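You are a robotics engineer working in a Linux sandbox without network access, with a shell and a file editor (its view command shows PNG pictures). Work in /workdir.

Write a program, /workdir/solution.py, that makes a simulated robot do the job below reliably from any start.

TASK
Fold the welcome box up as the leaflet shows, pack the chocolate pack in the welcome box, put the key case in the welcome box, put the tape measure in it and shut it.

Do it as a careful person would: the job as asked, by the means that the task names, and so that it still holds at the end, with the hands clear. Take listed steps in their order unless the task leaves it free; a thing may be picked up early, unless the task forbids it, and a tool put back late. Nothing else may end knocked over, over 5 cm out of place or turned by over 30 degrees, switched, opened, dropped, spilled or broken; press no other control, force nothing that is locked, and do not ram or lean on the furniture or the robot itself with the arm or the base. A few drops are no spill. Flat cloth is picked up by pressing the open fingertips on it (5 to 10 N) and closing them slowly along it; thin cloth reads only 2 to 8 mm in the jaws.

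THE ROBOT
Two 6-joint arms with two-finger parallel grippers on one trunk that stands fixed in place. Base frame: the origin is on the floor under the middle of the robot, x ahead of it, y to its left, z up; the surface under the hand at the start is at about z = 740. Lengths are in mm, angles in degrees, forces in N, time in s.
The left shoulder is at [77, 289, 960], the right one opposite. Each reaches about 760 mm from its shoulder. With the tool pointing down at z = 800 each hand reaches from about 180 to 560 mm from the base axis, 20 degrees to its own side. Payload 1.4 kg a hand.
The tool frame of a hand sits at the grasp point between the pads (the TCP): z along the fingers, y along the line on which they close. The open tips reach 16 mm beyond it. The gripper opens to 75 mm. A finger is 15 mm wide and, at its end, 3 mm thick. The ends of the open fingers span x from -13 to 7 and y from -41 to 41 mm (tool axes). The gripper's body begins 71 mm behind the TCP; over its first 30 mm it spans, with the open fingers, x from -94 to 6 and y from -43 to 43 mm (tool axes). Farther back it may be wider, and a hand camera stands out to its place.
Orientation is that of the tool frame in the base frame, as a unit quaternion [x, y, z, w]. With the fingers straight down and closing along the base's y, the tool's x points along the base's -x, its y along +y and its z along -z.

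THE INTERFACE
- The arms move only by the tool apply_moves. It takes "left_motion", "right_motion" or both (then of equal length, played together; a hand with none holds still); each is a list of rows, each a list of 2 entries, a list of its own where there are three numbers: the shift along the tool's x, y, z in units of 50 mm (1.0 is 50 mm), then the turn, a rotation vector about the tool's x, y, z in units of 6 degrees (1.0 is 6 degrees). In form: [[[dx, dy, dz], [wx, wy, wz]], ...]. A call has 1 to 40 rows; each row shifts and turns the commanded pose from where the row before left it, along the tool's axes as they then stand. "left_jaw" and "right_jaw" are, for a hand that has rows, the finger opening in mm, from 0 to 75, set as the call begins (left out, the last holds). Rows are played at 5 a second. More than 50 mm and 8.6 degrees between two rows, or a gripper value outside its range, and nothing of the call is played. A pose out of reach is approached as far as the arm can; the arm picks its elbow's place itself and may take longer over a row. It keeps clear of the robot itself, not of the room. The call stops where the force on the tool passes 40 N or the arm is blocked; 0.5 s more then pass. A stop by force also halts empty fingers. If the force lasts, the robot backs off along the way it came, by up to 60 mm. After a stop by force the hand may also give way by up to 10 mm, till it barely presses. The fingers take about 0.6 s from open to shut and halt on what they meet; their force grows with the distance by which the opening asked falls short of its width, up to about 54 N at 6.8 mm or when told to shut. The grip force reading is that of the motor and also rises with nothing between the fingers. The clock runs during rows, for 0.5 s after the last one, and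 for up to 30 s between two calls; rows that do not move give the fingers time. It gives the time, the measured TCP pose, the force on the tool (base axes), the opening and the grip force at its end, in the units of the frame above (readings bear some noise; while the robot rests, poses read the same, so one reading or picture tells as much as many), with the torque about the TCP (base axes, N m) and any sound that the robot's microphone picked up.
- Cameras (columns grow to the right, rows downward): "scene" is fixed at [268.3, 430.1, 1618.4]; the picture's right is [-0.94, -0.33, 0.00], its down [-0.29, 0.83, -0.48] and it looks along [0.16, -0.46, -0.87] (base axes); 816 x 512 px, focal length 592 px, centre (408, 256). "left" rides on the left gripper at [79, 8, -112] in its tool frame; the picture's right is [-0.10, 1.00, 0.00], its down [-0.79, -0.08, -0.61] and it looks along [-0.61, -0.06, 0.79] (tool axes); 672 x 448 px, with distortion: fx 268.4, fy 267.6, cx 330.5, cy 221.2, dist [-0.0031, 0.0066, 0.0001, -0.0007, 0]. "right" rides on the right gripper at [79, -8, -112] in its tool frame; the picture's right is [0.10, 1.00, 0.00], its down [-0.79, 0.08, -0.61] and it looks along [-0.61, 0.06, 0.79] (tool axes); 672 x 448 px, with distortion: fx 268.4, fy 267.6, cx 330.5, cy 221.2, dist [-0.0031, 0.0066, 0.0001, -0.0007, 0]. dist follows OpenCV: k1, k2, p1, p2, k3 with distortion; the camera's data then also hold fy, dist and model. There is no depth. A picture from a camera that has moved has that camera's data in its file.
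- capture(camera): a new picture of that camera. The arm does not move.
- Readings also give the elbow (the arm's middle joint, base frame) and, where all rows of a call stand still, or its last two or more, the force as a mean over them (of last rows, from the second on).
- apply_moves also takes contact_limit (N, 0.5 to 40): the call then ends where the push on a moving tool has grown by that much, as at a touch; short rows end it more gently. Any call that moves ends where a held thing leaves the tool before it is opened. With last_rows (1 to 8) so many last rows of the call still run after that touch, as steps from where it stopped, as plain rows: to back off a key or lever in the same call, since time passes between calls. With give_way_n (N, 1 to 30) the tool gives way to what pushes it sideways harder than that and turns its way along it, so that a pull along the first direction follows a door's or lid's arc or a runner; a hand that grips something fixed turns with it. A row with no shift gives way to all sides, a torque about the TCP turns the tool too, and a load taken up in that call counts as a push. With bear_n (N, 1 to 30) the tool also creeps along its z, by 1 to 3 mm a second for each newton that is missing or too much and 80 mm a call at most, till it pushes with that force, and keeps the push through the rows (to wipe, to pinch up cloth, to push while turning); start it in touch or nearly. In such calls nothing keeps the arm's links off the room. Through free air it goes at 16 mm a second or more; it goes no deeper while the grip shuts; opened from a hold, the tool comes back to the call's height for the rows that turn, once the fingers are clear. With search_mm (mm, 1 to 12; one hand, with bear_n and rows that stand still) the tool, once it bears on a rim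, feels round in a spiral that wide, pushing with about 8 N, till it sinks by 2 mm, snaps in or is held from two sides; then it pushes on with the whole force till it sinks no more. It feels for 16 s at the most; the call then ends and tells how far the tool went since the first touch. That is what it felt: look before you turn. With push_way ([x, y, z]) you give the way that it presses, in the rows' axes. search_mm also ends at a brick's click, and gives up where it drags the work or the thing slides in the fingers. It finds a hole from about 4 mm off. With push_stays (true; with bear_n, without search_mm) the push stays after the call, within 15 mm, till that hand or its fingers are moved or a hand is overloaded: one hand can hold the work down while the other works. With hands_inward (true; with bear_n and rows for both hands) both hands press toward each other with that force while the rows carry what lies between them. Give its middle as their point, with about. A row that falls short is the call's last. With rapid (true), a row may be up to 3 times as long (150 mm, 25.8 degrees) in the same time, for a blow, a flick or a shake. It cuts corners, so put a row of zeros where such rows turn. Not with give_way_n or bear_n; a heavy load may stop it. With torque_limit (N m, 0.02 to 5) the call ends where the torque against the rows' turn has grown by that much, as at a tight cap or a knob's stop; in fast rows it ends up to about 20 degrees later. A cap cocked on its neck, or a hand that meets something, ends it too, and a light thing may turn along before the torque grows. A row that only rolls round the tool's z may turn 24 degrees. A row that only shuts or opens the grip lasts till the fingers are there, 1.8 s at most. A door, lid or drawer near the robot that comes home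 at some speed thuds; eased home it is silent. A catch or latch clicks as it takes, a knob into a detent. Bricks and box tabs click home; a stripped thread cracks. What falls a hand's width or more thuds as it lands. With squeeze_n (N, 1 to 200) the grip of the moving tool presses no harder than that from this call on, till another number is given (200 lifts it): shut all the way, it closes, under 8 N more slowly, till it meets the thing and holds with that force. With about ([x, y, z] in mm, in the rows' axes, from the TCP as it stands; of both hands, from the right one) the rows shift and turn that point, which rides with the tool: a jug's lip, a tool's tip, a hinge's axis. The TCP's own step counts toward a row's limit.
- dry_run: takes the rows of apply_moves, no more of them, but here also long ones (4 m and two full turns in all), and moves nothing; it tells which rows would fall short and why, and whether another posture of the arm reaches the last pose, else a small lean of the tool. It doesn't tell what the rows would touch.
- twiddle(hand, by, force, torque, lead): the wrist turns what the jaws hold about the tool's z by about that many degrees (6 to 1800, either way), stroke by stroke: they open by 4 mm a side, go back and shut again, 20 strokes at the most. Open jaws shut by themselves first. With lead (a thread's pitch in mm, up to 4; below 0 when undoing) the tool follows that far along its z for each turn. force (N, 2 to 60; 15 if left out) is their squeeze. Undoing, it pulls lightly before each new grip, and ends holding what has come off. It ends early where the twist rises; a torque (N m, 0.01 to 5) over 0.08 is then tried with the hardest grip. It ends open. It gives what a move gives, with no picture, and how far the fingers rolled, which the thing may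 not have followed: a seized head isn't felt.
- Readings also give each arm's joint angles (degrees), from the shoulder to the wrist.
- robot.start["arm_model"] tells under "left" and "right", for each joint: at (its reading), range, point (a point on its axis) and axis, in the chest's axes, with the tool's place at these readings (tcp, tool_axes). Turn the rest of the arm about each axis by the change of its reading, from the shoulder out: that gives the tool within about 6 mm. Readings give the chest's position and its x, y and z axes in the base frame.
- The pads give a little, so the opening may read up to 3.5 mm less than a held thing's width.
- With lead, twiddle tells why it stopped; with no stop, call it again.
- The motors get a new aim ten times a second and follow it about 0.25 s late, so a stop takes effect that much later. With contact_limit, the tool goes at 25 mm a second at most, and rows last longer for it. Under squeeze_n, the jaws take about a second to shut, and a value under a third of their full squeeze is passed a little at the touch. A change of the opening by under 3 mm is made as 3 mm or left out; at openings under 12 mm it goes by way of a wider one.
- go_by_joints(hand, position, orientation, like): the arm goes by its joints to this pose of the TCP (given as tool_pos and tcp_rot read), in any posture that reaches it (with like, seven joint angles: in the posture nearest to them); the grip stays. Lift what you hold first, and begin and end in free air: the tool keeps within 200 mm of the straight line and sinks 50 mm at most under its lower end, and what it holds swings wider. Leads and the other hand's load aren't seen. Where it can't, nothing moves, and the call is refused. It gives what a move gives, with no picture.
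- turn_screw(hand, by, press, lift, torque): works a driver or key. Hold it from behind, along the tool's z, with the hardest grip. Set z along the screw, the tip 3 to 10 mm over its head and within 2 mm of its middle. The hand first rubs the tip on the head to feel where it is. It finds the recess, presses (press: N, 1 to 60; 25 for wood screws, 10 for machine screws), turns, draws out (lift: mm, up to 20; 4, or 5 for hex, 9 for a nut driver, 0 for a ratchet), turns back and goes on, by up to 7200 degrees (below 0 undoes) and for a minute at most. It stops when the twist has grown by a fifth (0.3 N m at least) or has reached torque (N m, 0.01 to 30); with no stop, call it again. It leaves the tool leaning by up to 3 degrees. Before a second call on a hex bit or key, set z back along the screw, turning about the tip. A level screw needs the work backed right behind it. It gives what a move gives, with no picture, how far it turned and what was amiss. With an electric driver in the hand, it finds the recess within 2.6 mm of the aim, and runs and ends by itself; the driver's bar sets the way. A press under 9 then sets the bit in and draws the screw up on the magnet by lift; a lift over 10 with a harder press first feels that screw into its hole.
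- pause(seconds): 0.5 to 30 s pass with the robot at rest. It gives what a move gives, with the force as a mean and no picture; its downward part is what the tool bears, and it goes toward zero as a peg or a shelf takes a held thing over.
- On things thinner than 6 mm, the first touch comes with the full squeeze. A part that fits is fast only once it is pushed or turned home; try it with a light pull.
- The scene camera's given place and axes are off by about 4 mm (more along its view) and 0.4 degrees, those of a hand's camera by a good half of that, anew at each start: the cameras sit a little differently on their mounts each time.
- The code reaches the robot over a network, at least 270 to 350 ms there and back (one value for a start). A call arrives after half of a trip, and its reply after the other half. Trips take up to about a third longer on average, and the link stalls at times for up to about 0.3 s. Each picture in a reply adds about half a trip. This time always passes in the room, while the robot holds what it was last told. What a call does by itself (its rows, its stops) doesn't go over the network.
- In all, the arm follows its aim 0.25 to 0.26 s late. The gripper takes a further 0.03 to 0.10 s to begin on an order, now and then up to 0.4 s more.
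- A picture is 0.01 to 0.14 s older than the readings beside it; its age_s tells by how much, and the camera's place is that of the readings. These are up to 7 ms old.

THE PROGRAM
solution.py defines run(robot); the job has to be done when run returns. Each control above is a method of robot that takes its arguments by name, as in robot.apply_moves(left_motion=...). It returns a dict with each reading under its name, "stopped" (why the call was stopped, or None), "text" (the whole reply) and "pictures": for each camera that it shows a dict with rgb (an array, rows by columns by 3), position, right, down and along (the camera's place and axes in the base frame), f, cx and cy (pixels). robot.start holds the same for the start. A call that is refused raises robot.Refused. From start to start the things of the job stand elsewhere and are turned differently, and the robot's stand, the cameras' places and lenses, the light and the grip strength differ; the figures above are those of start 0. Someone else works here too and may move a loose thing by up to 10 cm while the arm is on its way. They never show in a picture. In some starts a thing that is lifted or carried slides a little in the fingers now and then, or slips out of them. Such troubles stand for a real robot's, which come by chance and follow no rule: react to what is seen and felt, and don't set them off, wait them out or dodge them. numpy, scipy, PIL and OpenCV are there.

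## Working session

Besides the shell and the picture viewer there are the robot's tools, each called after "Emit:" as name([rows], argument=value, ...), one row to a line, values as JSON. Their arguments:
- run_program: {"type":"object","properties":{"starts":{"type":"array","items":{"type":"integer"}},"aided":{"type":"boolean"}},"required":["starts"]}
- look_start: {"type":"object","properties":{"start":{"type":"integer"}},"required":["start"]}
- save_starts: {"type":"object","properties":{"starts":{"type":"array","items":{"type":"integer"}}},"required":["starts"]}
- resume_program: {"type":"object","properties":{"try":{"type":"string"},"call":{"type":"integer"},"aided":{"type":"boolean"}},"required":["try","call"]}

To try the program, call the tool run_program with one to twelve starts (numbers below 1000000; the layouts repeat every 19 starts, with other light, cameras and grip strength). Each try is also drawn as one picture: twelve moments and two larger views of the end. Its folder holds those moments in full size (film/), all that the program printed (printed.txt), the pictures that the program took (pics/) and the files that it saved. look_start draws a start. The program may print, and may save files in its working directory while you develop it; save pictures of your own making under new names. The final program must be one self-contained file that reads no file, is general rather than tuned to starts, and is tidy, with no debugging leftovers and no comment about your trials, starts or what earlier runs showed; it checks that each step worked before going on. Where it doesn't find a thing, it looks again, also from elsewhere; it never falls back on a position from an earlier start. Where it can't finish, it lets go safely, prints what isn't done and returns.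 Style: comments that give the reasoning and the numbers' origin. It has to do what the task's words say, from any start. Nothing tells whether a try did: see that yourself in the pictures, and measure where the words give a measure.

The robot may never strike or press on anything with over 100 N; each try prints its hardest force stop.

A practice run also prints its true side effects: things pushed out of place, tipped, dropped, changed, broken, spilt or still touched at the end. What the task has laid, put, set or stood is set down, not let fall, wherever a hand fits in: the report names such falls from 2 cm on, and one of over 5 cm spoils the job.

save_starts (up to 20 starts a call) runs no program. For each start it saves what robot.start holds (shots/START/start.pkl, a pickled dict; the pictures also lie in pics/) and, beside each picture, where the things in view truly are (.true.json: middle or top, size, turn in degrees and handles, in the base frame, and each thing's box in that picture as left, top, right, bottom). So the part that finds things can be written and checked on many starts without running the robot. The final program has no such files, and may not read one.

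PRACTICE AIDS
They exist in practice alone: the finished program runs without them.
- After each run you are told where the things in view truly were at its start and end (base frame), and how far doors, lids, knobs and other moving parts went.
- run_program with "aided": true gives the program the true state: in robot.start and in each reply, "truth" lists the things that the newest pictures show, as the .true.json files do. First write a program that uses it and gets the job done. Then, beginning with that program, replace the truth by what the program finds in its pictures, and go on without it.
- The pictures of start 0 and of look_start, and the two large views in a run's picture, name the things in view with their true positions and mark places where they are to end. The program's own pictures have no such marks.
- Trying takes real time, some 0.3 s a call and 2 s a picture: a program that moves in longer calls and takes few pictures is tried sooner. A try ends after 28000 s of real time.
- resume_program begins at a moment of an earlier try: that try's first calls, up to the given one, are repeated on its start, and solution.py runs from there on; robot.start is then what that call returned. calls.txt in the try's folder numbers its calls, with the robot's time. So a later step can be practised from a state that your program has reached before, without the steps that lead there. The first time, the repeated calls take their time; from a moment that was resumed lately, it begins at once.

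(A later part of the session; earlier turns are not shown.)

Emit:
resume_program(try="104_start1026", call=242, aided=true)

```text
start 1026: the program ran to its end; ended at 584 s after 25 calls; force stops 0; side effects: welcome box is still touched; welcome box left inner is still touched; picture: runs/106_start1026/film.png
truly, at the start (base frame, mm): welcome box middle [377.0, -37.0, 741.0], turned -113.0 degrees; chocolate pack middle [398.0, -338.0, 748.0], turned -22.0 degrees; welcome box inside top [381.0, -38.0, 743.0], turned -113.0 degrees; key case middle [340.0, 260.0, 748.0], turned -136.0 degrees; tape measure middle [578.0, 116.0, 748.0], turned 88.0 degrees; welcome box left front ear middle [341.0, 116.0, 741.0], turned to -0.0 degrees (shut 90.0, open 0.0); welcome box left wall top middle [445.0, 125.0, 741.0], turned to 0.0 degrees (shut 90.0, open 0.0); welcome box left inner wall middle [460.0, 160.0, 741.0], turned to 0.0 degrees (shut 90.0, open 0.0); welcome box left outer wall middle [431.0, 90.0, 741.0], turned to -0.0 degrees (shut 90.0, open 0.0); welcome box right outer wall middle [324.0, -164.0, 741.0], turned to -0.0 degrees (shut 90.0, open 0.0); welcome box right front ear middle [243.0, -117.0, 741.0], turned to -0.0 degrees (shut 90.0, open 0.0); welcome box right wall top middle [309.0, -199.0, 741.0], turned to 0.0 degrees (shut 90.0, open 0.0); welcome box right inner wall middle [294.0, -233.0, 741.0], turned to 0.0 degrees (shut 90.0, open 0.0); welcome box right back ear middle [413.0, -189.0, 741.0], turned to 0.0 degrees (shut 90.0, open 0.0); welcome box front wall middle [291.0, 0.0, 741.0], turned to 0.0 degrees (shut 90.0, open 0.0); welcome box left back ear middle [511.0, 44.0, 741.0], turned to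 0.0 degrees (shut 90.0, open 0.0)
truly, at the end (base frame, mm): welcome box middle [413.0, 1.0, 741.0], turned -90.0 degrees; chocolate pack middle [400.0, -425.0, 748.0], turned 0.0 degrees; welcome box inside top [417.0, 1.0, 743.0], turned -90.0 degrees; key case middle [320.0, 351.0, 748.0], turned 163.0 degrees; tape measure middle [522.0, 288.0, 748.0], turned 59.0 degrees; welcome box left inner wall middle [415.0, 208.0, 771.0], turned to 10.1 degrees (shut 90.0, open 0.0); welcome box right front ear middle [377.0, -98.0, 777.0], turned to 90.0 degrees (shut 90.0, open 0.0); welcome box right back ear middle [448.0, -100.0, 777.0], turned to 87.1 degrees (shut 90.0, open 0.0); welcome box left wall top middle [415.0, 176.0, 752.0], turned to 15.4 degrees (shut 90.0, open 0.0); welcome box front wall middle [352.0, 2.0, 776.0], turned to 85.4 degrees (shut 90.0, open 0.0); welcome box right outer wall middle [412.0, -137.0, 742.0], turned to 0.0 degrees (shut 90.0, open 0.0); welcome box back wall middle [475.0, 1.0, 776.0], turned to 85.0 degrees (shut 90.0, open 0.0); welcome box left outer wall middle [414.0, 139.0, 746.0], turned to 7.3 degrees (shut 90.0, open 0.0); welcome box right wall top middle [412.0, -174.0, 742.0], turned to 0.1 degrees (shut 90.0, open 0.0); welcome box left front ear middle [379.0, 102.0, 777.0], turned to 88.6 degrees (shut 90.0, open 0.0); welcome box left back ear middle [450.0, 104.0, 777.0], turned to 84.1 degrees (shut 90.0, open 0.0)
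truly, parts that move: welcome box left front ear turns from 90 (shut) to 0 (open) degrees: -0 at the start, -17.7 to 149.5 on the way, 88.6 at the end; welcome box left wall top turns from 90 (shut) to 0 (open) degrees: 0 at the start, 0 to 21.8 on the way, 15.4 at the end; welcome box left inner wall turns from 90 (shut) to 0 (open) degrees: 0 at the start, 0 to 15.1 on the way, 10.1 at the end; welcome box left outer wall turns from 90 (shut) to 0 (open) degrees: -0 at the start, -0 to 7.3 on the way, 7.3 at the end; welcome box right outer wall turns from 90 (shut) to 0 (open) degrees: -0 at the start, -0 to 0.3 on the way, 0 at the end; welcome box right front ear turns from 90 (shut) to 0 (open) degrees: -0 at the start, -17.7 to 151.7 on the way, 90 at the end; welcome box right wall top turns from 90 (shut) to 0 (open) degrees: 0 at the start, 0 to 0.1 on the way, 0.1 at the end; welcome box right inner wall turns from 90 (shut) to 0 (open) degrees: 0 at the start, 0 to 0 on the way, -0 at the end
#253 down L (-9,242,-4) d(-5,4,-5) F(-0.3,-0.6,-1.6) H(1,0,18) | F=86 B=85 Lfe=89 Rfe=90 Rbe=87 Rw=10 box 413,1,741 y0 t0
#255 slid L (-8,224,-2) d(-4,-4,-5) F(-0.6,-6.4,-5.0) H(-1,-2,18) | F=86 B=85 Lfe=89 Lbe=84 Rfe=90 Rbe=87 box 413,1,741 y0 t0
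#257 thrust L (-8,224,-0) d(-4,-4,-3) F(-0.1,-6.5,-3.1) H(-2,-4,19) | F=86 B=85 Lfe=89 Lbe=84 Lo=1 Rfe=90 Rbe=87 box 413,1,741 y0 t0
#259 lifted L (-8,209,55) d(-4,-11,6) F(0.7,-5.5,-2.4) H(0,-4,20) | F=85 B=85 Lfe=89 Lbe=84 Lo=5 Lt=22 Li=15 Rfe=90 Rbe=87 box 413,1,741 y0 t0
#262 let go L (-5,254,53) d(-1,3,0) F(0.1,-1.4,-1.8) H(0,-1,19) | F=85 B=85 lid=-2 Lt=7 Li=2 Rfe=90 Rbe=87 Rw=10 box 413,1,741 y0 t0
#265 under L (-5,216,36) d(-1,4,-0) F(1.3,-2.2,-0.9) H(-1,-1,20) | F=85 B=85 Lfe=89 Lbe=84 Lo=3 Lt=10 Li=4 Rfe=90 Rbe=87 box 413,1,741 y0 t0
#267 pinch 2.2 L (-5,221,35) d(-1,2,0) F(1.3,-1.6,-0.9) H(0,0,19) | F=85 B=85 Lfe=89 Lbe=84 Lo=7 Lt=15 Li=10 Rfe=90 Rbe=87 box 413,1,741 y0 t0
```

```bash
cd /workdir; python3 dev/final.py; for d in runs/09[0-8]* runs/104*; do [ -f $d/log.txt ] && awk -v d=$d '/passed its limit/{match($0,/at [0-9]+ N/); n=substr($0,RSTART,RLENGTH); match($0,/\((left|right) hand\)/); print d, $1, n, substr($0,RSTART,RLENGTH), "after:", prev} /^#|^>>/{prev=substr($0,1,45)}' $d/log.txt; done | sed 's/runs\///' | tail -60
```

```text
undefined set()
unused {'_', 'run', '__init__'}
unused attrs set()
2492 lines; 0 over 130; longest 130
090_start10 #77 at 40 N (right hand) after: >> turning the blank
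090_start10 SNAG at 40 N (right hand) after: >> turning the blank
090_start13 #246 at 40 N (right hand) after: #243 roll 150 L (23,89,25) d(-11,1,-9) F(1.5,
090_start13 #312 at 40 N (left hand) after: #310 roll 150 R (23,-90,26) d(-11,-2,-8) F(0.
090_start2 #62 at 40 N (right hand) after: >> turning the blank
090_start2 SNAG at 40 N (right hand) after: >> turning the blank
090_start8 #297 at 40 N (left hand) after: #294 roll 150 R (21,-91,25) d(-13,-3,-8) F(2.
095_start14 #310 at 40 N (left hand) after: #308 roll 150 R (22,-92,25) d(-12,-4,-8) F(2.
098_start22 #243 at 40 N (right hand) after: #240 roll 150 L (22,89,25) d(-12,1,-9) F(2.3,
098_start23 #245 at 40 N (right hand) after: #242 roll 150 L (26,90,27) d(-8,2,-6) F(1.9,-
098_start34 #246 at 40 N (right hand) after: #243 roll 150 L (21,90,27) d(-13,2,-7) F(3.9,
104_start139 #324 at 40 N (left hand) after: #322 roll 150 R (22,-91,26) d(-12,-3,-8) F(2.
```

```bash
cd /workdir; python3 dev/final.py; cp solution.py dev/final_107.py; grep -n "def lift_edge" -A32 solution.py
```

```text
undefined set()
unused {'_', '__init__', 'run'}
unused attrs set()
2492 lines; 0 over 130; longest 130
1393:def lift_edge(rig, plane, hinge, length, thrust, top, press):
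1394-    """Bend a flat flap up by `top` degrees, so that it keeps a gap for a finger.
1395-
1396-    One finger thrusts against the flap's cut edge; friction then lifts the edge with it. The card is no thicker than the
1397-    doubt in the finger's height, so the finger comes in pressed on the table with `press` newtons."""
1398-    hand, half = plane.hand, 17.0
1399-    edge = hinge + length
1400-
1401-    def on_edge(angle):
1402-        return plane.at(hinge + (length - angle / 10) * cosd(angle), length * sind(angle), 82 - angle / 2, 0, half)
1403-
1404-    def push(angle):
1405-        lift = 300 / length * min(1, angle / 16)      # an unbroken crease takes about 300 N mm
1406-        return plane.force(-thrust * cosd(angle) - lift * sind(angle), lift * cosd(angle) - thrust * sind(angle))
1407-
1408-    rig.travel({hand: plane.at(edge + 14, 50, 84, 0, half)}, jaws={hand: 2 * half})
1409-    rig.move({hand: plane.at(edge + 12, 8, 84, 0, half)})
1410-    rig.settle(hand)
1411-    rig.move({hand: plane.at(edge + 10, -1, 82, 0, half)}, 30, push={hand: plane.force(0, -press)})
1412-    rig.move({hand: on_edge(0)}, 30, push={hand: plane.force(-thrust, -press)})
1413-    rig.move({}, push={hand: plane.force(-thrust, -0.5)})
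1414-    angles = np.linspace(0, top, 7)[1:]
1415-    rig.move({hand: [on_edge(a) for a in angles]}, 60, push={hand: [push(a) for a in angles]})
1416-    rig.wait(3)
1417-    rig.move({hand: plane.at(edge + 20, length * sind(top), 60, 6, half)}, 100, push={hand: np.zeros(3)})
1418-
1419-
1420-def pinch_edge(rig, plane, hinge, length):
1421-    """Scoop up a flap whose edge stands off the table; gives the angle at which it is held."""
1422-    hand, half, edge = plane.hand, 27.0, hinge + length
1423-    rig.travel({hand: plane.at(edge + 24, 25, 45, 12, half + 3)}, 140, jaws={hand: 2 * half})
1424-    rig.move({hand: [plane.at(edge + 14, 2, 40, 12, half + 3), plane.at(edge - 14, 2, 38, 12, half + 3),
1425-                     plane.at(edge - 16, 12, 35, 12, half + 3)]}, 70)
```

Emit:
run_program(starts=[2014,2015,2016,2017,2018,2019,2020,2021,2022,2023])

```text
start 2014: the program ran to its end; ended at 1033 s after 467 calls; force stops 1, the hardest at 40 N; side effects: none; picture: runs/107_start2014/film.png
truly, at the start (base frame, mm): welcome box middle [377.0, -37.0, 741.0], turned -113.0 degrees; chocolate pack middle [398.0, -338.0, 748.0], turned -22.0 degrees; welcome box inside top [381.0, -38.0, 743.0], turned -113.0 degrees; key case middle [340.0, 260.0, 748.0], turned -136.0 degrees; tape measure middle [578.0, 116.0, 748.0], turned 88.0 degrees; welcome box right wall top middle [309.0, -199.0, 741.0], turned to 0.0 degrees (shut 90.0, open 0.0); welcome box right outer wall middle [324.0, -164.0, 741.0], turned to -0.0 degrees (shut 90.0, open 0.0); welcome box right inner wall middle [294.0, -233.0, 741.0], turned to 0.0 degrees (shut 90.0, open 0.0); welcome box right back ear middle [413.0, -189.0, 741.0], turned to 0.0 degrees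 (shut 90.0, open 0.0); welcome box right front ear middle [243.0, -117.0, 741.0], turned to -0.0 degrees (shut 90.0, open 0.0); welcome box left front ear middle [341.0, 116.0, 741.0], turned to -0.0 degrees (shut 90.0, open 0.0); welcome box front wall middle [291.0, 0.0, 741.0], turned to 0.0 degrees (shut 90.0, open 0.0); welcome box right lid wing middle [503.0, -217.0, 741.0], turned to 0.0 degrees (shut 90.0, open 0.0); welcome box back wall middle [464.0, -73.0, 741.0], turned to -0.0 degrees (shut 90.0, open 0.0); welcome box left outer wall middle [431.0, 90.0, 741.0], turned to -0.0 degrees (shut 90.0, open 0.0); welcome box left wall top middle [445.0, 125.0, 741.0], turned to 0.0 degrees (shut 90.0, open 0.0)
truly, at the end (base frame, mm): welcome box middle [424.0, 13.0, 741.0], turned -94.0 degrees; welcome box right wall top middle [417.0, -87.0, 811.0], turned to 89.9 degrees (shut 90.0, open 0.0); welcome box left wall top middle [431.0, 113.0, 811.0], turned to 88.6 degrees (shut 90.0, open 0.0); welcome box right outer wall middle [417.0, -91.0, 776.0], turned to 89.6 degrees (shut 90.0, open 0.0); welcome box left outer wall middle [431.0, 116.0, 776.0], turned to 89.6 degrees (shut 90.0, open 0.0); welcome box right lid wing middle [420.0, -77.0, 783.0], turned to 94.0 degrees (shut 90.0, open 0.0); welcome box right inner wall middle [418.0, -84.0, 777.0], turned to 89.5 degrees (shut 90.0, open 0.0); welcome box left inner wall middle [431.0, 109.0, 777.0], turned to 90.8 degrees (shut 90.0, open 0.0); welcome box lid middle [425.0, 13.0, 808.0], turned to 91.5 degrees (shut 90.0, open 0.0); welcome box front wall middle [365.0, 17.0, 776.0], turned to 89.4 degrees (shut 90.0, open 0.0); welcome box tuck flap middle [368.0, 16.0, 775.0], turned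 to 88.1 degrees (shut 90.0, open 0.0); welcome box back wall middle [483.0, 9.0, 776.0], turned to 90.8 degrees (shut 90.0, open 0.0)
truly, parts that move: welcome box right wall top turns from 90 (shut) to 0 (open) degrees: 0 at the start, 0 to 99.6 on the way, 89.9 at the end; welcome box right outer wall turns from 90 (shut) to 0 (open) degrees: -0 at the start, -0 to 90.4 on the way, 89.6 at the end; welcome box right inner wall turns from 90 (shut) to 0 (open) degrees: 0 at the start, -6.4 to 109.4 on the way, 89.5 at the end; welcome box right back ear turns from 90 (shut) to 0 (open) degrees: 0 at the start, -21.5 to 146.5 on the way, 89.5 at the end; welcome box right front ear turns from 90 (shut) to 0 (open) degrees: -0 at the start, -15.8 to 152.3 on the way, 89.5 at the end; welcome box left front ear turns from 90 (shut) to 0 (open) degrees: -0 at the start, -15.8 to 149.6 on the way, 89.5 at the end; welcome box front wall turns from 90 (shut) to 0 (open) degrees: 0 at the start, 0 to 142.3 on the way, 89.4 at the end; welcome box right lid wing turns from 90 (shut) to 0 (open) degrees: 0 at the start, 0 to 159.2 on the way, 94 at the end
The box is folded, packed and shut.

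start 2015: the program ran to its end; ended at 1011 s after 446 calls; force stops 1, the hardest at 40 N; side effects: none; picture: runs/107_start2015/film.png
truly, at the start (base frame, mm): welcome box middle [394.0, -95.0, 741.0], turned -72.0 degrees; chocolate pack middle [463.0, -464.0, 748.0], turned -21.0 degrees; welcome box inside top [398.0, -94.0, 743.0], turned -72.0 degrees; key case middle [566.0, 205.0, 748.0], turned 32.0 degrees; tape measure middle [651.0, 312.0, 748.0], turned -134.0 degrees; welcome box front wall middle [306.0, -125.0, 741.0], turned to 0.0 degrees (shut 90.0, open 0.0); welcome box right front ear middle [347.0, -244.0, 741.0], turned to -0.0 degrees (shut 90.0, open 0.0); welcome box right outer wall middle [438.0, -226.0, 741.0], turned to -0.0 degrees (shut 90.0, open 0.0); welcome box left front ear middle [267.0, -5.0, 741.0], turned to -0.0 degrees (shut 90.0, open 0.0); welcome box right wall top middle [450.0, -262.0, 741.0], turned to 0.0 degrees (shut 90.0, open 0.0); welcome box left outer wall middle [350.0, 36.0, 741.0], turned to -0.0 degrees (shut 90.0, open 0.0); welcome box back wall middle [483.0, -66.0, 741.0], turned to -0.0 degrees (shut 90.0, open 0.0); welcome box right inner wall middle [461.0, -298.0, 741.0], turned to 0.0 degrees (shut 90.0, open 0.0); welcome box right back ear middle [521.0, -186.0, 741.0], turned to 0.0 degrees (shut 90.0, open 0.0); welcome box left wall top middle [338.0, 71.0, 741.0], turned to 0.0 degrees (shut 90.0, open 0.0); welcome box left back ear middle [442.0, 54.0, 741.0], turned to 0.0 degrees (shut 90.0, open 0.0)
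truly, at the end (base frame, mm): welcome box middle [420.0, 12.0, 741.0], turned -94.0 degrees; welcome box right wall top middle [413.0, -88.0, 810.0], turned to 90.7 degrees (shut 90.0, open 0.0); welcome box left wall top middle [428.0, 112.0, 811.0], turned to 89.9 degrees (shut 90.0, open 0.0); welcome box right outer wall middle [413.0, -91.0, 776.0], turned to 89.6 degrees (shut 90.0, open 0.0); welcome box right lid wing middle [415.0, -78.0, 783.0], turned to 94.1 degrees (shut 90.0, open 0.0); welcome box left outer wall middle [428.0, 115.0, 776.0], turned to 89.6 degrees (shut 90.0, open 0.0); welcome box right inner wall middle [413.0, -84.0, 776.0], turned to 88.8 degrees (shut 90.0, open 0.0); welcome box left inner wall middle [427.0, 108.0, 777.0], turned to 89.5 degrees (shut 90.0, open 0.0); welcome box lid middle [421.0, 12.0, 808.0], turned to 91.5 degrees (shut 90.0, open 0.0); welcome box front wall middle [361.0, 16.0, 776.0], turned to 89.4 degrees (shut 90.0, open 0.0); welcome box tuck flap middle [364.0, 16.0, 775.0], turned to 88.1 degrees (shut 90.0, open 0.0); welcome box back wall middle [479.0, 8.0, 776.0], turned to 90.8 degrees (shut 90.0, open 0.0)
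truly, parts that move: welcome box front wall turns from 90 (shut) to 0 (open) degrees: 0 at the start, 0 to 146.1 on the way, 89.4 at the end; welcome box right front ear turns from 90 (shut) to 0 (open) degrees: -0 at the start, -26.7 to 146.8 on the way, 89.5 at the end; welcome box right outer wall turns from 90 (shut) to 0 (open) degrees: -0 at the start, -0 to 90.4 on the way, 89.6 at the end; welcome box left front ear turns from 90 (shut) to 0 (open) degrees: -0 at the start, -26.7 to 140.2 on the way, 89.5 at the end; welcome box right wall top turns from 90 (shut) to 0 (open) degrees: 0 at the start, 0 to 99.6 on the way, 90.7 at the end; welcome box left outer wall turns from 90 (shut) to 0 (open) degrees: -0 at the start, -2.1 to 90.4 on the way, 89.6 at the end; welcome box back wall turns from 90 (shut) to 0 (open) degrees: -0 at the start, -0 to 144.7 on the way, 90.8 at the end; welcome box right inner wall turns from 90 (shut) to 0 (open) degrees: 0 at the start, -6.4 to 106.9 on the way, 88.8 at the end
The box is folded, packed and shut.

start 2016: the program ran to its end; ended at 1133 s after 505 calls; force stops 1, the hardest at 40 N; side effects: none; picture: runs/107_start2016/film.png
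truly, at the start (base frame, mm): welcome box middle [370.0, 42.0, 741.0], turned -98.0 degrees; chocolate pack middle [313.0, -299.0, 748.0], turned 97.0 degrees; welcome box inside top [373.0, 42.0, 743.0], turned -98.0 degrees; key case middle [379.0, 376.0, 748.0], turned -167.0 degrees; tape measure middle [575.0, 325.0, 748.0], turned -155.0 degrees; welcome box right front ear middle [261.0, -70.0, 741.0], turned to -0.0 degrees (shut 90.0, open 0.0); welcome box left front ear middle [296.0, 180.0, 741.0], turned to -0.0 degrees (shut 90.0, open 0.0); welcome box right outer wall middle [350.0, -95.0, 741.0], turned to -0.0 degrees (shut 90.0, open 0.0); welcome box right wall top middle [345.0, -132.0, 741.0], turned to 0.0 degrees (shut 90.0, open 0.0); welcome box left outer wall middle [389.0, 179.0, 741.0], turned to -0.0 degrees (shut 90.0, open 0.0); welcome box right inner wall middle [340.0, -169.0, 741.0], turned to 0.0 degrees (shut 90.0, open 0.0); welcome box front wall middle [277.0, 55.0, 741.0], turned to 0.0 degrees (shut 90.0, open 0.0); welcome box left wall top middle [394.0, 216.0, 741.0], turned to 0.0 degrees (shut 90.0, open 0.0); welcome box left inner wall middle [399.0, 253.0, 741.0], turned to 0.0 degrees (shut 90.0, open 0.0); welcome box right back ear middle [443.0, -96.0, 741.0], turned to 0.0 degrees (shut 90.0, open 0.0); welcome box left back ear middle [478.0, 155.0, 741.0], turned to 0.0 degrees (shut 90.0, open 0.0)
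truly, at the end (base frame, mm): welcome box middle [381.0, 7.0, 741.0], turned -92.0 degrees; welcome box right wall top middle [376.0, -93.0, 811.0], turned to 89.5 degrees (shut 90.0, open 0.0); welcome box left wall top middle [385.0, 107.0, 810.0], turned to 90.5 degrees (shut 90.0, open 0.0); welcome box right outer wall middle [376.0, -96.0, 776.0], turned to 89.6 degrees (shut 90.0, open 0.0); welcome box right lid wing middle [378.0, -83.0, 783.0], turned to 93.9 degrees (shut 90.0, open 0.0); welcome box right inner wall middle [377.0, -89.0, 777.0], turned to 90.0 degrees (shut 90.0, open 0.0); welcome box left outer wall middle [385.0, 111.0, 776.0], turned to 89.6 degrees (shut 90.0, open 0.0); welcome box left lid wing middle [386.0, 98.0, 782.0], turned to 92.6 degrees (shut 90.0, open 0.0); welcome box left inner wall middle [385.0, 104.0, 776.0], turned to 88.9 degrees (shut 90.0, open 0.0); welcome box lid middle [381.0, 7.0, 808.0], turned to 91.5 degrees (shut 90.0, open 0.0); welcome box front wall middle [321.0, 10.0, 776.0], turned to 89.4 degrees (shut 90.0, open 0.0); welcome box back wall middle [439.0, 5.0, 776.0], turned to 90.8 degrees (shut 90.0, open 0.0)
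truly, parts that move: welcome box right front ear turns from 90 (shut) to 0 (open) degrees: -0 at the start, -25.5 to 148.1 on the way, 89.5 at the end; welcome box left front ear turns from 90 (shut) to 0 (open) degrees: -0 at the start, -25.5 to 150.4 on the way, 89.5 at the end; welcome box right outer wall turns from 90 (shut) to 0 (open) degrees: -0 at the start, -0 to 90.4 on the way, 89.6 at the end; welcome box right wall top turns from 90 (shut) to 0 (open) degrees: 0 at the start, 0 to 99.6 on the way, 89.5 at the end; welcome box left outer wall turns from 90 (shut) to 0 (open) degrees: -0 at the start, -0 to 90.4 on the way, 89.6 at the end; welcome box right inner wall turns from 90 (shut) to 0 (open) degrees: 0 at the start, -7.2 to 110.2 on the way, 90 at the end; welcome box front wall turns from 90 (shut) to 0 (open) degrees: 0 at the start, 0 to 145.7 on the way, 89.4 at the end; welcome box left wall top turns from 90 (shut) to 0 (open) degrees: 0 at the start, 0 to 95.6 on the way, 90.5 at the end
packing the chocolate pack: stopped in row 7 (right hand): the held thing left the tool; the commanded pose is now the measured one; looking again
packing the chocolate pack: stopped in row 23 (right hand): the held thing left the tool; the commanded pose is now the measured one; looking again
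The box is folded, packed and shut.

start 2017: the program ran to its end; ended at 1027 s after 455 calls; force stops 1, the hardest at 40 N; side effects: none; picture: runs/107_start2017/film.png
truly, at the start (base frame, mm): welcome box middle [471.0, -100.0, 741.0], turned -112.0 degrees; chocolate pack middle [559.0, -461.0, 748.0], turned 159.0 degrees; welcome box inside top [475.0, -101.0, 743.0], turned -112.0 degrees; key case middle [399.0, 314.0, 748.0], turned -151.0 degrees; tape measure middle [472.0, 198.0, 748.0], turned -135.0 degrees; welcome box left front ear middle [434.0, 52.0, 741.0], turned to -0.0 degrees (shut 90.0, open 0.0); welcome box right front ear middle [338.0, -182.0, 741.0], turned to -0.0 degrees (shut 90.0, open 0.0); welcome box front wall middle [385.0, -64.0, 741.0], turned to 0.0 degrees (shut 90.0, open 0.0); welcome box right outer wall middle [418.0, -227.0, 741.0], turned to -0.0 degrees (shut 90.0, open 0.0); welcome box right wall top middle [404.0, -262.0, 741.0], turned to -0.0 degrees (shut 90.0, open 0.0); welcome box left outer wall middle [524.0, 28.0, 741.0], turned to -0.0 degrees (shut 90.0, open 0.0); welcome box right inner wall middle [390.0, -297.0, 741.0], turned to -0.0 degrees (shut 90.0, open 0.0); welcome box left wall top middle [538.0, 63.0, 741.0], turned to -0.0 degrees (shut 90.0, open 0.0); welcome box left inner wall middle [552.0, 97.0, 741.0], turned to 0.0 degrees (shut 90.0, open 0.0); welcome box right back ear middle [508.0, -252.0, 741.0], turned to -0.0 degrees (shut 90.0, open 0.0); welcome box back wall middle [558.0, -136.0, 741.0], turned to -0.0 degrees (shut 90.0, open 0.0)
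truly, at the end (base frame, mm): welcome box middle [389.0, 13.0, 741.0], turned -89.0 degrees; welcome box left wall top middle [388.0, 113.0, 811.0], turned to 89.3 degrees (shut 90.0, open 0.0); welcome box right wall top middle [391.0, -87.0, 811.0], turned to 88.6 degrees (shut 90.0, open 0.0); welcome box left outer wall middle [387.0, 116.0, 776.0], turned to 89.6 degrees (shut 90.0, open 0.0); welcome box right outer wall middle [391.0, -91.0, 776.0], turned to 89.6 degrees (shut 90.0, open 0.0); welcome box right lid wing middle [392.0, -78.0, 782.0], turned to 93.5 degrees (shut 90.0, open 0.0); welcome box left lid wing middle [389.0, 103.0, 783.0], turned to 94.9 degrees (shut 90.0, open 0.0); welcome box left inner wall middle [388.0, 109.0, 777.0], turned to 90.1 degrees (shut 90.0, open 0.0); welcome box right inner wall middle [391.0, -84.0, 777.0], turned to 90.8 degrees (shut 90.0, open 0.0); welcome box lid middle [390.0, 13.0, 808.0], turned to 91.5 degrees (shut 90.0, open 0.0); welcome box front wall middle [330.0, 12.0, 776.0], turned to 89.4 degrees (shut 90.0, open 0.0); welcome box back wall middle [448.0, 14.0, 776.0], turned to 90.8 degrees (shut 90.0, open 0.0)
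truly, parts that move: welcome box left front ear turns from 90 (shut) to 0 (open) degrees: -0 at the start, -18.8 to 147.7 on the way, 89.5 at the end; welcome box right front ear turns from 90 (shut) to 0 (open) degrees: -0 at the start, -18.8 to 154.8 on the way, 89.5 at the end; welcome box front wall turns from 90 (shut) to 0 (open) degrees: 0 at the start, 0 to 143.3 on the way, 89.4 at the end; welcome box right outer wall turns from 90 (shut) to 0 (open) degrees: -0 at the start, -0.3 to 90.4 on the way, 89.6 at the end; welcome box right wall top turns from 90 (shut) to 0 (open) degrees: -0 at the start, -0 to 99.5 on the way, 88.6 at the end; welcome box left outer wall turns from 90 (shut) to 0 (open) degrees: -0 at the start, -0 to 90.4 on the way, 89.6 at the end; welcome box right inner wall turns from 90 (shut) to 0 (open) degrees: -0 at the start, -8.1 to 109.5 on the way, 90.8 at the end; welcome box left wall top turns from 90 (shut) to 0 (open) degrees: -0 at the start, -0 to 97.3 on the way, 89.3 at the end
The box is folded, packed and shut.

start 2018: the program ran to its end; ended at 918 s after 442 calls; force stops 1, the hardest at 40 N; side effects: none; picture: runs/107_start2018/film.png
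truly, at the start (base frame, mm): welcome box middle [330.0, 34.0, 741.0], turned -86.0 degrees; chocolate pack middle [320.0, -344.0, 748.0], turned 159.0 degrees; welcome box inside top [334.0, 35.0, 743.0], turned -86.0 degrees; key case middle [581.0, 428.0, 748.0], turned -20.0 degrees; tape measure middle [587.0, 266.0, 748.0], turned -149.0 degrees; welcome box right front ear middle [247.0, -98.0, 741.0], turned to -0.0 degrees (shut 90.0, open 0.0); welcome box right outer wall middle [340.0, -103.0, 741.0], turned to -0.0 degrees (shut 90.0, open 0.0); welcome box front wall middle [237.0, 28.0, 741.0], turned to -0.0 degrees (shut 90.0, open 0.0); welcome box right wall top middle [343.0, -141.0, 741.0], turned to 0.0 degrees (shut 90.0, open 0.0); welcome box right inner wall middle [345.0, -178.0, 741.0], turned to 0.0 degrees (shut 90.0, open 0.0); welcome box right back ear middle [431.0, -85.0, 741.0], turned to 0.0 degrees (shut 90.0, open 0.0); welcome box back wall middle [423.0, 41.0, 741.0], turned to -0.0 degrees (shut 90.0, open 0.0); welcome box left front ear middle [229.0, 154.0, 741.0], turned to -0.0 degrees (shut 90.0, open 0.0); welcome box left outer wall middle [320.0, 172.0, 741.0], turned to -0.0 degrees (shut 90.0, open 0.0); welcome box right lid wing middle [524.0, -70.0, 741.0], turned to 0.0 degrees (shut 90.0, open 0.0); welcome box lid middle [515.0, 48.0, 741.0], turned to -0.0 degrees (shut 90.0, open 0.0)
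truly, at the end (base frame, mm): welcome box middle [401.0, -4.0, 741.0], turned -91.0 degrees; chocolate pack middle [403.0, 0.0, 751.0], turned -92.0 degrees; welcome box inside top [405.0, -4.0, 743.0], turned -91.0 degrees; key case middle [403.0, 3.0, 767.0], turned -91.0 degrees; tape measure middle [403.0, -1.0, 783.0], turned -3.0 degrees; welcome box right lid wing middle [431.0, -99.0, 868.0], turned to 85.6 degrees (shut 90.0, open 0.0); welcome box left lid wing middle [436.0, 89.0, 868.0], turned to 85.2 degrees (shut 90.0, open 0.0); welcome box left wall top middle [404.0, 96.0, 810.0], turned to 90.5 degrees (shut 90.0, open 0.0); welcome box right wall top middle [398.0, -104.0, 810.0], turned to 91.5 degrees (shut 90.0, open 0.0); welcome box left outer wall middle [404.0, 100.0, 776.0], turned to 89.6 degrees (shut 90.0, open 0.0); welcome box right outer wall middle [398.0, -107.0, 776.0], turned to 89.6 degrees (shut 90.0, open 0.0); welcome box left inner wall middle [403.0, 92.0, 776.0], turned to 88.9 degrees (shut 90.0, open 0.0); welcome box right inner wall middle [398.0, -100.0, 776.0], turned to 87.9 degrees (shut 90.0, open 0.0); welcome box tuck flap middle [458.0, -5.0, 956.0], turned to 0.3 degrees (shut 90.0, open 0.0); welcome box lid middle [459.0, -5.0, 868.0], turned to 0.6 degrees (shut 90.0, open 0.0); welcome box front wall middle [342.0, -2.0, 776.0], turned to 89.5 degrees (shut 90.0, open 0.0)
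truly, parts that move: welcome box right front ear turns from 90 (shut) to 0 (open) degrees: -0 at the start, -13.6 to 151.3 on the way, 89.5 at the end; welcome box right outer wall turns from 90 (shut) to 0 (open) degrees: -0 at the start, -0 to 90.4 on the way, 89.6 at the end; welcome box front wall turns from 90 (shut) to 0 (open) degrees: -0 at the start, -0 to 141.5 on the way, 89.5 at the end; welcome box right wall top turns from 90 (shut) to 0 (open) degrees: 0 at the start, -2.2 to 99.6 on the way, 91.5 at the end; welcome box right inner wall turns from 90 (shut) to 0 (open) degrees: 0 at the start, -3.8 to 99.3 on the way, 87.9 at the end; welcome box right back ear turns from 90 (shut) to 0 (open) degrees: 0 at the start, -27.9 to 143.3 on the way, 89.5 at the end; welcome box back wall turns from 90 (shut) to 0 (open) degrees: -0 at the start, -0 to 146.9 on the way, 90 at the end; welcome box left front ear turns from 90 (shut) to 0 (open) degrees: -0 at the start, -13.6 to 154.1 on the way, 89.5 at the end
squaring the wings: stopped in row 2 (right hand): the force on the tool passed its limit at 40 N (the readings are from after the stop); the commanded pose is now the measured one; looking again
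folding the tuck flap: the left hand cannot reach [ 467.  126. 1011.]; looking again
folding the tuck flap: the left hand cannot reach [ 466.  126. 1011.]; looking again
folding the tuck flap: the left hand cannot reach [ 466.  126. 1011.]; looking again
folding the tuck flap: the left hand cannot reach [ 468.  126. 1011.]; looking again
Gave up (folding the tuck flap): the lid is not shut.

start 2019: the program ran to its end; ended at 992 s after 440 calls; force stops 1, the hardest at 40 N; side effects: none; picture: runs/107_start2019/film.png
truly, at the start (base frame, mm): welcome box middle [352.0, 148.0, 741.0], turned -116.0 degrees; chocolate pack middle [512.0, -251.0, 748.0], turned 112.0 degrees; welcome box inside top [355.0, 147.0, 743.0], turned -116.0 degrees; key case middle [371.0, 472.0, 748.0], turned -120.0 degrees; tape measure middle [569.0, 359.0, 748.0], turned 15.0 degrees; welcome box right inner wall middle [258.0, -43.0, 741.0], turned to 0.0 degrees (shut 90.0, open 0.0); welcome box right wall top middle [274.0, -10.0, 741.0], turned to 0.0 degrees (shut 90.0, open 0.0); welcome box right outer wall middle [291.0, 24.0, 741.0], turned to -0.0 degrees (shut 90.0, open 0.0); welcome box right back ear middle [379.0, -6.0, 741.0], turned to 0.0 degrees (shut 90.0, open 0.0); welcome box right front ear middle [213.0, 76.0, 741.0], turned to -0.0 degrees (shut 90.0, open 0.0); welcome box left front ear middle [325.0, 302.0, 741.0], turned to -0.0 degrees (shut 90.0, open 0.0); welcome box front wall middle [268.0, 189.0, 741.0], turned to 0.0 degrees (shut 90.0, open 0.0); welcome box right lid wing middle [467.0, -39.0, 741.0], turned to 0.0 degrees (shut 90.0, open 0.0); welcome box left outer wall middle [413.0, 272.0, 741.0],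 turned to -0.0 degrees (shut 90.0, open 0.0); welcome box left wall top middle [429.0, 306.0, 741.0], turned to 0.0 degrees (shut 90.0, open 0.0); welcome box back wall middle [436.0, 107.0, 741.0], turned to -0.0 degrees (shut 90.0, open 0.0)
truly, at the end (base frame, mm): welcome box middle [418.0, 6.0, 741.0], turned -93.0 degrees; welcome box left wall top middle [424.0, 106.0, 811.0], turned to 90.1 degrees (shut 90.0, open 0.0); welcome box right wall top middle [413.0, -94.0, 810.0], turned to 91.0 degrees (shut 90.0, open 0.0); welcome box left outer wall middle [424.0, 110.0, 776.0], turned to 89.6 degrees (shut 90.0, open 0.0); welcome box right outer wall middle [412.0, -97.0, 776.0], turned to 89.6 degrees (shut 90.0, open 0.0); welcome box left lid wing middle [425.0, 96.0, 783.0], turned to 95.0 degrees (shut 90.0, open 0.0); welcome box right lid wing middle [415.0, -84.0, 782.0], turned to 92.9 degrees (shut 90.0, open 0.0); welcome box left inner wall middle [423.0, 103.0, 777.0], turned to 89.3 degrees (shut 90.0, open 0.0); welcome box right inner wall middle [413.0, -90.0, 776.0], turned to 88.4 degrees (shut 90.0, open 0.0); welcome box lid middle [419.0, 6.0, 808.0], turned to 91.5 degrees (shut 90.0, open 0.0); welcome box front wall middle [359.0, 10.0, 776.0], turned to 89.4 degrees (shut 90.0, open 0.0); welcome box tuck flap middle [362.0, 9.0, 775.0], turned to 88.1 degrees (shut 90.0, open 0.0); welcome box back wall middle [477.0, 3.0, 776.0], turned to 90.8 degrees (shut 90.0, open 0.0)
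truly, parts that move: welcome box right inner wall turns from 90 (shut) to 0 (open) degrees: 0 at the start, -6.9 to 99.3 on the way, 88.4 at the end; welcome box right wall top turns from 90 (shut) to 0 (open) degrees: 0 at the start, 0 to 99.6 on the way, 91 at the end; welcome box right outer wall turns from 90 (shut) to 0 (open) degrees: -0 at the start, -0 to 90.4 on the way, 89.6 at the end; welcome box right back ear turns from 90 (shut) to 0 (open) degrees: 0 at the start, -20.3 to 145 on the way, 89.5 at the end; welcome box right front ear turns from 90 (shut) to 0 (open) degrees: -0 at the start, -14.7 to 153.5 on the way, 89.5 at the end; welcome box left front ear turns from 90 (shut) to 0 (open) degrees: -0 at the start, -14.7 to 152.3 on the way, 89.5 at the end; welcome box front wall turns from 90 (shut) to 0 (open) degrees: 0 at the start, 0 to 142.1 on the way, 89.4 at the end; welcome box right lid wing turns from 90 (shut) to 0 (open) degrees: 0 at the start, 0 to 156.7 on the way, 92.9 at the end
The box is folded, packed and shut.

start 2020: the program ran to its end; ended at 1099 s after 487 calls; force stops 1, the hardest at 40 N; side effects: none; picture: runs/107_start2020/film.png
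truly, at the start (base frame, mm): welcome box middle [368.0, -5.0, 741.0], turned -96.0 degrees; chocolate pack middle [411.0, -416.0, 748.0], turned -123.0 degrees; welcome box inside top [372.0, -6.0, 743.0], turned -96.0 degrees; key case middle [436.0, 300.0, 748.0], turned 118.0 degrees; tape measure middle [299.0, 187.0, 748.0], turned -18.0 degrees; welcome box left inner wall middle [391.0, 207.0, 741.0], turned to 0.0 degrees (shut 90.0, open 0.0); welcome box left wall top middle [387.0, 170.0, 741.0], turned to 0.0 degrees (shut 90.0, open 0.0); welcome box right outer wall middle [353.0, -142.0, 741.0], turned to -0.0 degrees (shut 90.0, open 0.0); welcome box right front ear middle [263.0, -121.0, 741.0], turned to -0.0 degrees (shut 90.0, open 0.0); welcome box left outer wall middle [383.0, 132.0, 741.0], turned to -0.0 degrees (shut 90.0, open 0.0); welcome box right wall top middle [349.0, -180.0, 741.0], turned to 0.0 degrees (shut 90.0, open 0.0); welcome box right inner wall middle [345.0, -217.0, 741.0], turned to 0.0 degrees (shut 90.0, open 0.0); welcome box left front ear middle [290.0, 130.0, 741.0], turned to -0.0 degrees (shut 90.0, open 0.0); welcome box front wall middle [276.0, 5.0, 741.0], turned to 0.0 degrees (shut 90.0, open 0.0); welcome box left back ear middle [474.0, 110.0, 741.0], turned to 0.0 degrees (shut 90.0, open 0.0); welcome box right back ear middle [446.0, -141.0, 741.0], turned to 0.0 degrees (shut 90.0, open 0.0)
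truly, at the end (base frame, mm): welcome box middle [400.0, 2.0, 741.0], turned -92.0 degrees; welcome box right wall top middle [397.0, -98.0, 810.0], turned to 93.7 degrees (shut 90.0, open 0.0); welcome box left wall top middle [404.0, 102.0, 811.0], turned to 88.5 degrees (shut 90.0, open 0.0); welcome box right outer wall middle [397.0, -101.0, 776.0], turned to 89.6 degrees (shut 90.0, open 0.0); welcome box left outer wall middle [404.0, 106.0, 776.0], turned to 89.6 degrees (shut 90.0, open 0.0); welcome box right lid wing middle [399.0, -88.0, 782.0], turned to 93.5 degrees (shut 90.0, open 0.0); welcome box right inner wall middle [397.0, -94.0, 776.0], turned to 85.7 degrees (shut 90.0, open 0.0); welcome box left inner wall middle [404.0, 99.0, 777.0], turned to 90.9 degrees (shut 90.0, open 0.0); welcome box lid middle [401.0, 2.0, 808.0], turned to 91.5 degrees (shut 90.0, open 0.0); welcome box front wall middle [341.0, 4.0, 776.0], turned to 89.4 degrees (shut 90.0, open 0.0); welcome box tuck flap middle [344.0, 4.0, 775.0], turned to 88.1 degrees (shut 90.0, open 0.0); welcome box back wall middle [459.0, 0.0, 776.0], turned to 90.8 degrees (shut 90.0, open 0.0)
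truly, parts that move: welcome box left inner wall turns from 90 (shut) to 0 (open) degrees: 0 at the start, -5.1 to 110.3 on the way, 90.9 at the end; welcome box left wall top turns from 90 (shut) to 0 (open) degrees: 0 at the start, 0 to 98.3 on the way, 88.5 at the end; welcome box right outer wall turns from 90 (shut) to 0 (open) degrees: -0 at the start, -0 to 90.4 on the way, 89.6 at the end; welcome box right front ear turns from 90 (shut) to 0 (open) degrees: -0 at the start, -21.8 to 153.4 on the way, 89.5 at the end; welcome box left outer wall turns from 90 (shut) to 0 (open) degrees: -0 at the start, -0 to 90.4 on the way, 89.6 at the end; welcome box right wall top turns from 90 (shut) to 0 (open) degrees: 0 at the start, 0 to 99.7 on the way, 93.7 at the end; welcome box right inner wall turns from 90 (shut) to 0 (open) degrees: 0 at the start, -6.6 to 106.3 on the way, 85.7 at the end; welcome box left front ear turns from 90 (shut) to 0 (open) degrees: -0 at the start, -21.8 to 145.9 on the way, 89.5 at the end
The box is folded, packed and shut.

start 2021: the program ran to its end; ended at 1017 s after 466 calls; force stops 0; side effects: none; picture: runs/107_start2021/film.png
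truly, at the start (base frame, mm): welcome box middle [355.0, -33.0, 741.0], turned -95.0 degrees; chocolate pack middle [352.0, -375.0, 748.0], turned -70.0 degrees; welcome box inside top [359.0, -33.0, 743.0], turned -95.0 degrees; key case middle [415.0, 371.0, 748.0], turned -99.0 degrees; tape measure middle [477.0, 241.0, 748.0], turned -164.0 degrees; welcome box left inner wall middle [374.0, 179.0, 741.0], turned to 0.0 degrees (shut 90.0, open 0.0); welcome box right outer wall middle [342.0, -170.0, 741.0], turned to -0.0 degrees (shut 90.0, open 0.0); welcome box right front ear middle [251.0, -150.0, 741.0], turned to -0.0 degrees (shut 90.0, open 0.0); welcome box left wall top middle [371.0, 142.0, 741.0], turned to 0.0 degrees (shut 90.0, open 0.0); welcome box right wall top middle [338.0, -208.0, 741.0], turned to 0.0 degrees (shut 90.0, open 0.0); welcome box left outer wall middle [367.0, 104.0, 741.0], turned to -0.0 degrees (shut 90.0, open 0.0); welcome box front wall middle [262.0, -24.0, 741.0], turned to 0.0 degrees (shut 90.0, open 0.0); welcome box right inner wall middle [335.0, -245.0, 741.0], turned to 0.0 degrees (shut 90.0, open 0.0); welcome box left front ear middle [275.0, 101.0, 741.0], turned to -0.0 degrees (shut 90.0, open 0.0); welcome box right back ear middle [435.0, -167.0, 741.0], turned to 0.0 degrees (shut 90.0, open 0.0); welcome box back wall middle [448.0, -42.0, 741.0], turned to -0.0 degrees (shut 90.0, open 0.0)
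truly, at the end (base frame, mm): welcome box middle [406.0, -2.0, 741.0], turned -92.0 degrees; welcome box right wall top middle [403.0, -102.0, 810.0], turned to 91.2 degrees (shut 90.0, open 0.0); welcome box left wall top middle [409.0, 98.0, 811.0], turned to 87.9 degrees (shut 90.0, open 0.0); welcome box right outer wall middle [403.0, -106.0, 776.0], turned to 89.6 degrees (shut 90.0, open 0.0); welcome box left outer wall middle [409.0, 101.0, 776.0], turned to 89.6 degrees (shut 90.0, open 0.0); welcome box right lid wing middle [405.0, -93.0, 782.0], turned to 93.0 degrees (shut 90.0, open 0.0); welcome box right inner wall middle [403.0, -98.0, 776.0], turned to 88.2 degrees (shut 90.0, open 0.0); welcome box left inner wall middle [409.0, 94.0, 777.0], turned to 91.5 degrees (shut 90.0, open 0.0); welcome box lid middle [407.0, -2.0, 808.0], turned to 91.5 degrees (shut 90.0, open 0.0); welcome box front wall middle [347.0, 0.0, 776.0], turned to 89.4 degrees (shut 90.0, open 0.0); welcome box tuck flap middle [350.0, 0.0, 775.0], turned to 88.1 degrees (shut 90.0, open 0.0); welcome box back wall middle [465.0, -4.0, 776.0], turned to 90.8 degrees (shut 90.0, open 0.0)
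truly, parts that move: welcome box left inner wall turns from 90 (shut) to 0 (open) degrees: 0 at the start, -6.2 to 111.7 on the way, 91.5 at the end; welcome box right outer wall turns from 90 (shut) to 0 (open) degrees: -0 at the start, -0 to 90.3 on the way, 89.6 at the end; welcome box right front ear turns from 90 (shut) to 0 (open) degrees: -0 at the start, -13.9 to 149.6 on the way, 89.5 at the end; welcome box left wall top turns from 90 (shut) to 0 (open) degrees: 0 at the start, 0 to 90.9 on the way, 87.9 at the end; welcome box right wall top turns from 90 (shut) to 0 (open) degrees: 0 at the start, 0 to 99.6 on the way, 91.2 at the end; welcome box left outer wall turns from 90 (shut) to 0 (open) degrees: -0 at the start, -0 to 90.4 on the way, 89.6 at the end; welcome box front wall turns from 90 (shut) to 0 (open) degrees: 0 at the start, 0 to 141.7 on the way, 89.4 at the end; welcome box right inner wall turns from 90 (shut) to 0 (open) degrees: 0 at the start, -7 to 99.3 on the way, 88.2 at the end
The box is folded, packed and shut.

start 2022: the program ran to its end; ended at 1117 s after 492 calls; force stops 0; side effects: none; picture: runs/107_start2022/film.png
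truly, at the start (base frame, mm): welcome box middle [350.0, -25.0, 741.0], turned -85.0 degrees; chocolate pack middle [347.0, -386.0, 748.0], turned 97.0 degrees; welcome box inside top [354.0, -24.0, 743.0], turned -85.0 degrees; key case middle [245.0, 184.0, 748.0], turned 92.0 degrees; tape measure middle [275.0, 328.0, 748.0], turned 81.0 degrees; welcome box right outer wall middle [363.0, -162.0, 741.0], turned to -0.0 degrees (shut 90.0, open 0.0); welcome box right wall top middle [366.0, -200.0, 741.0], turned to 0.0 degrees (shut 90.0, open 0.0); welcome box left wall top middle [333.0, 150.0, 741.0], turned to 0.0 degrees (shut 90.0, open 0.0); welcome box left inner wall middle [329.0, 187.0, 741.0], turned to 0.0 degrees (shut 90.0, open 0.0); welcome box right inner wall middle [370.0, -237.0, 741.0], turned to 0.0 degrees (shut 90.0, open 0.0); welcome box left outer wall middle [337.0, 113.0, 741.0], turned to -0.0 degrees (shut 90.0, open 0.0); welcome box right front ear middle [270.0, -159.0, 741.0], turned to -0.0 degrees (shut 90.0, open 0.0); welcome box left back ear middle [429.0, 110.0, 741.0], turned to 0.0 degrees (shut 90.0, open 0.0); welcome box right back ear middle [453.0, -142.0, 741.0], turned to 0.0 degrees (shut 90.0, open 0.0); welcome box left front ear middle [246.0, 92.0, 741.0], turned to -0.0 degrees (shut 90.0, open 0.0); welcome box front wall middle [257.0, -34.0, 741.0], turned to 0.0 degrees (shut 90.0, open 0.0)
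truly, at the end (base frame, mm): welcome box middle [416.0, 207.0, 741.0], turned -109.0 degrees; chocolate pack middle [402.0, 212.0, 751.0], turned -109.0 degrees; welcome box inside top [420.0, 206.0, 743.0], turned -109.0 degrees; key case middle [446.0, 196.0, 759.0], turned 71.0 degrees; tape measure middle [445.0, 195.0, 776.0], turned -109.0 degrees; welcome box right lid wing middle [404.0, 112.0, 860.0], turned to 86.8 degrees (shut 90.0, open 0.0); welcome box right wall top middle [382.0, 113.0, 810.0], turned to 91.2 degrees (shut 90.0, open 0.0); welcome box left lid wing middle [467.0, 290.0, 860.0], turned to 84.8 degrees (shut 90.0, open 0.0); welcome box left wall top middle [449.0, 302.0, 811.0], turned to 90.3 degrees (shut 90.0, open 0.0); welcome box tuck flap middle [416.0, 207.0, 929.0], turned to 60.8 degrees (shut 90.0, open 0.0); welcome box right outer wall middle [381.0, 110.0, 776.0], turned to 89.6 degrees (shut 90.0, open 0.0); welcome box right inner wall middle [384.0, 117.0, 776.0], turned to 88.2 degrees (shut 90.0, open 0.0); welcome box left front ear middle [418.0, 313.0, 775.0], turned to 89.5 degrees (shut 90.0, open 0.0); welcome box left outer wall middle [450.0, 305.0, 776.0], turned to 89.6 degrees (shut 90.0, open 0.0); welcome box left inner wall middle [448.0, 298.0, 777.0], turned to 89.1 degrees (shut 90.0, open 0.0); welcome box lid middle [459.0, 192.0, 866.0], turned to 15.9 degrees (shut 90.0, open 0.0)
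truly, parts that move: welcome box right outer wall turns from 90 (shut) to 0 (open) degrees: -0 at the start, -0 to 90.4 on the way, 89.6 at the end; welcome box right wall top turns from 90 (shut) to 0 (open) degrees: 0 at the start, 0 to 99.7 on the way, 91.2 at the end; welcome box left wall top turns from 90 (shut) to 0 (open) degrees: 0 at the start, 0 to 93 on the way, 90.3 at the end; welcome box left inner wall turns from 90 (shut) to 0 (open) degrees: 0 at the start, -5.9 to 109.5 on the way, 89.1 at the end; welcome box right inner wall turns from 90 (shut) to 0 (open) degrees: 0 at the start, -5.3 to 99.1 on the way, 88.2 at the end; welcome box left outer wall turns from 90 (shut) to 0 (open) degrees: -0 at the start, -0 to 90.4 on the way, 89.6 at the end; welcome box right front ear turns from 90 (shut) to 0 (open) degrees: -0 at the start, -12.7 to 151.2 on the way, 89.5 at the end; welcome box left back ear turns from 90 (shut) to 0 (open) degrees: 0 at the start, -22.3 to 145.3 on the way, 89.5 at the end
lifting the lid again: the left hand cannot reach [334. 372. 987.]; looking again
Gave up (lifting the lid again): the lid is not shut.

start 2023: the program ran to its end; ended at 974 s after 445 calls; force stops 0; side effects: none; picture: runs/107_start2023/film.png
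truly, at the start (base frame, mm): welcome box middle [336.0, 64.0, 741.0], turned -83.0 degrees; chocolate pack middle [487.0, -270.0, 748.0], turned -62.0 degrees; welcome box inside top [340.0, 64.0, 743.0], turned -83.0 degrees; key case middle [304.0, 372.0, 748.0], turned 146.0 degrees; tape measure middle [524.0, 379.0, 748.0], turned -13.0 degrees; welcome box left inner wall middle [309.0, 275.0, 741.0], turned to 0.0 degrees (shut 90.0, open 0.0); welcome box left wall top middle [313.0, 238.0, 741.0], turned to 0.0 degrees (shut 90.0, open 0.0); welcome box right front ear middle [261.0, -73.0, 741.0], turned to -0.0 degrees (shut 90.0, open 0.0); welcome box left outer wall middle [318.0, 201.0, 741.0], turned to -0.0 degrees (shut 90.0, open 0.0); welcome box right outer wall middle [353.0, -73.0, 741.0], turned to -0.0 degrees (shut 90.0, open 0.0); welcome box left back ear middle [411.0, 201.0, 741.0], turned to 0.0 degrees (shut 90.0, open 0.0); welcome box front wall middle [243.0, 52.0, 741.0], turned to -0.0 degrees (shut 90.0, open 0.0); welcome box right wall top middle [358.0, -111.0, 741.0], turned to 0.0 degrees (shut 90.0, open 0.0); welcome box right inner wall middle [363.0, -148.0, 741.0], turned to 0.0 degrees (shut 90.0, open 0.0); welcome box left lid wing middle [505.0, 204.0, 741.0], turned to 0.0 degrees (shut 90.0, open 0.0); welcome box right back ear middle [443.0, -50.0, 741.0], turned to 0.0 degrees (shut 90.0, open 0.0)
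truly, at the end (base frame, mm): welcome box middle [390.0, 5.0, 741.0], turned -94.0 degrees; welcome box right wall top middle [382.0, -95.0, 811.0], turned to 90.3 degrees (shut 90.0, open 0.0); welcome box left wall top middle [397.0, 105.0, 810.0], turned to 90.7 degrees (shut 90.0, open 0.0); welcome box right outer wall middle [382.0, -98.0, 776.0], turned to 89.6 degrees (shut 90.0, open 0.0); welcome box right lid wing middle [384.0, -86.0, 782.0], turned to 92.1 degrees (shut 90.0, open 0.0); welcome box right inner wall middle [383.0, -91.0, 777.0], turned to 89.1 degrees (shut 90.0, open 0.0); welcome box left outer wall middle [398.0, 108.0, 776.0], turned to 89.6 degrees (shut 90.0, open 0.0); welcome box left inner wall middle [397.0, 101.0, 776.0], turned to 88.7 degrees (shut 90.0, open 0.0); welcome box lid middle [390.0, 5.0, 808.0], turned to 91.5 degrees (shut 90.0, open 0.0); welcome box front wall middle [331.0, 10.0, 776.0], turned to 89.4 degrees (shut 90.0, open 0.0); welcome box tuck flap middle [334.0, 10.0, 775.0], turned to 88.1 degrees (shut 90.0, open 0.0); welcome box back wall middle [448.0, 1.0, 776.0], turned to 90.8 degrees (shut 90.0, open 0.0)
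truly, parts that move: welcome box left inner wall turns from 90 (shut) to 0 (open) degrees: 0 at the start, -4.2 to 109.2 on the way, 88.7 at the end; welcome box left wall top turns from 90 (shut) to 0 (open) degrees: 0 at the start, 0 to 93.3 on the way, 90.7 at the end; welcome box right front ear turns from 90 (shut) to 0 (open) degrees: -0 at the start, -12.7 to 150.2 on the way, 89.5 at the end; welcome box left outer wall turns from 90 (shut) to 0 (open) degrees: -0 at the start, -0 to 90.4 on the way, 89.6 at the end; welcome box right outer wall turns from 90 (shut) to 0 (open) degrees: -0 at the start, -0 to 90.4 on the way, 89.6 at the end; welcome box left back ear turns from 90 (shut) to 0 (open) degrees: 0 at the start, -22.2 to 149.4 on the way, 89.5 at the end; welcome box front wall turns from 90 (shut) to 0 (open) degrees: -0 at the start, -0 to 141.1 on the way, 89.4 at the end; welcome box right wall top turns from 90 (shut) to 0 (open) degrees: 0 at the start, 0 to 99.5 on the way, 90.3 at the end
The box is folded, packed and shut.
```

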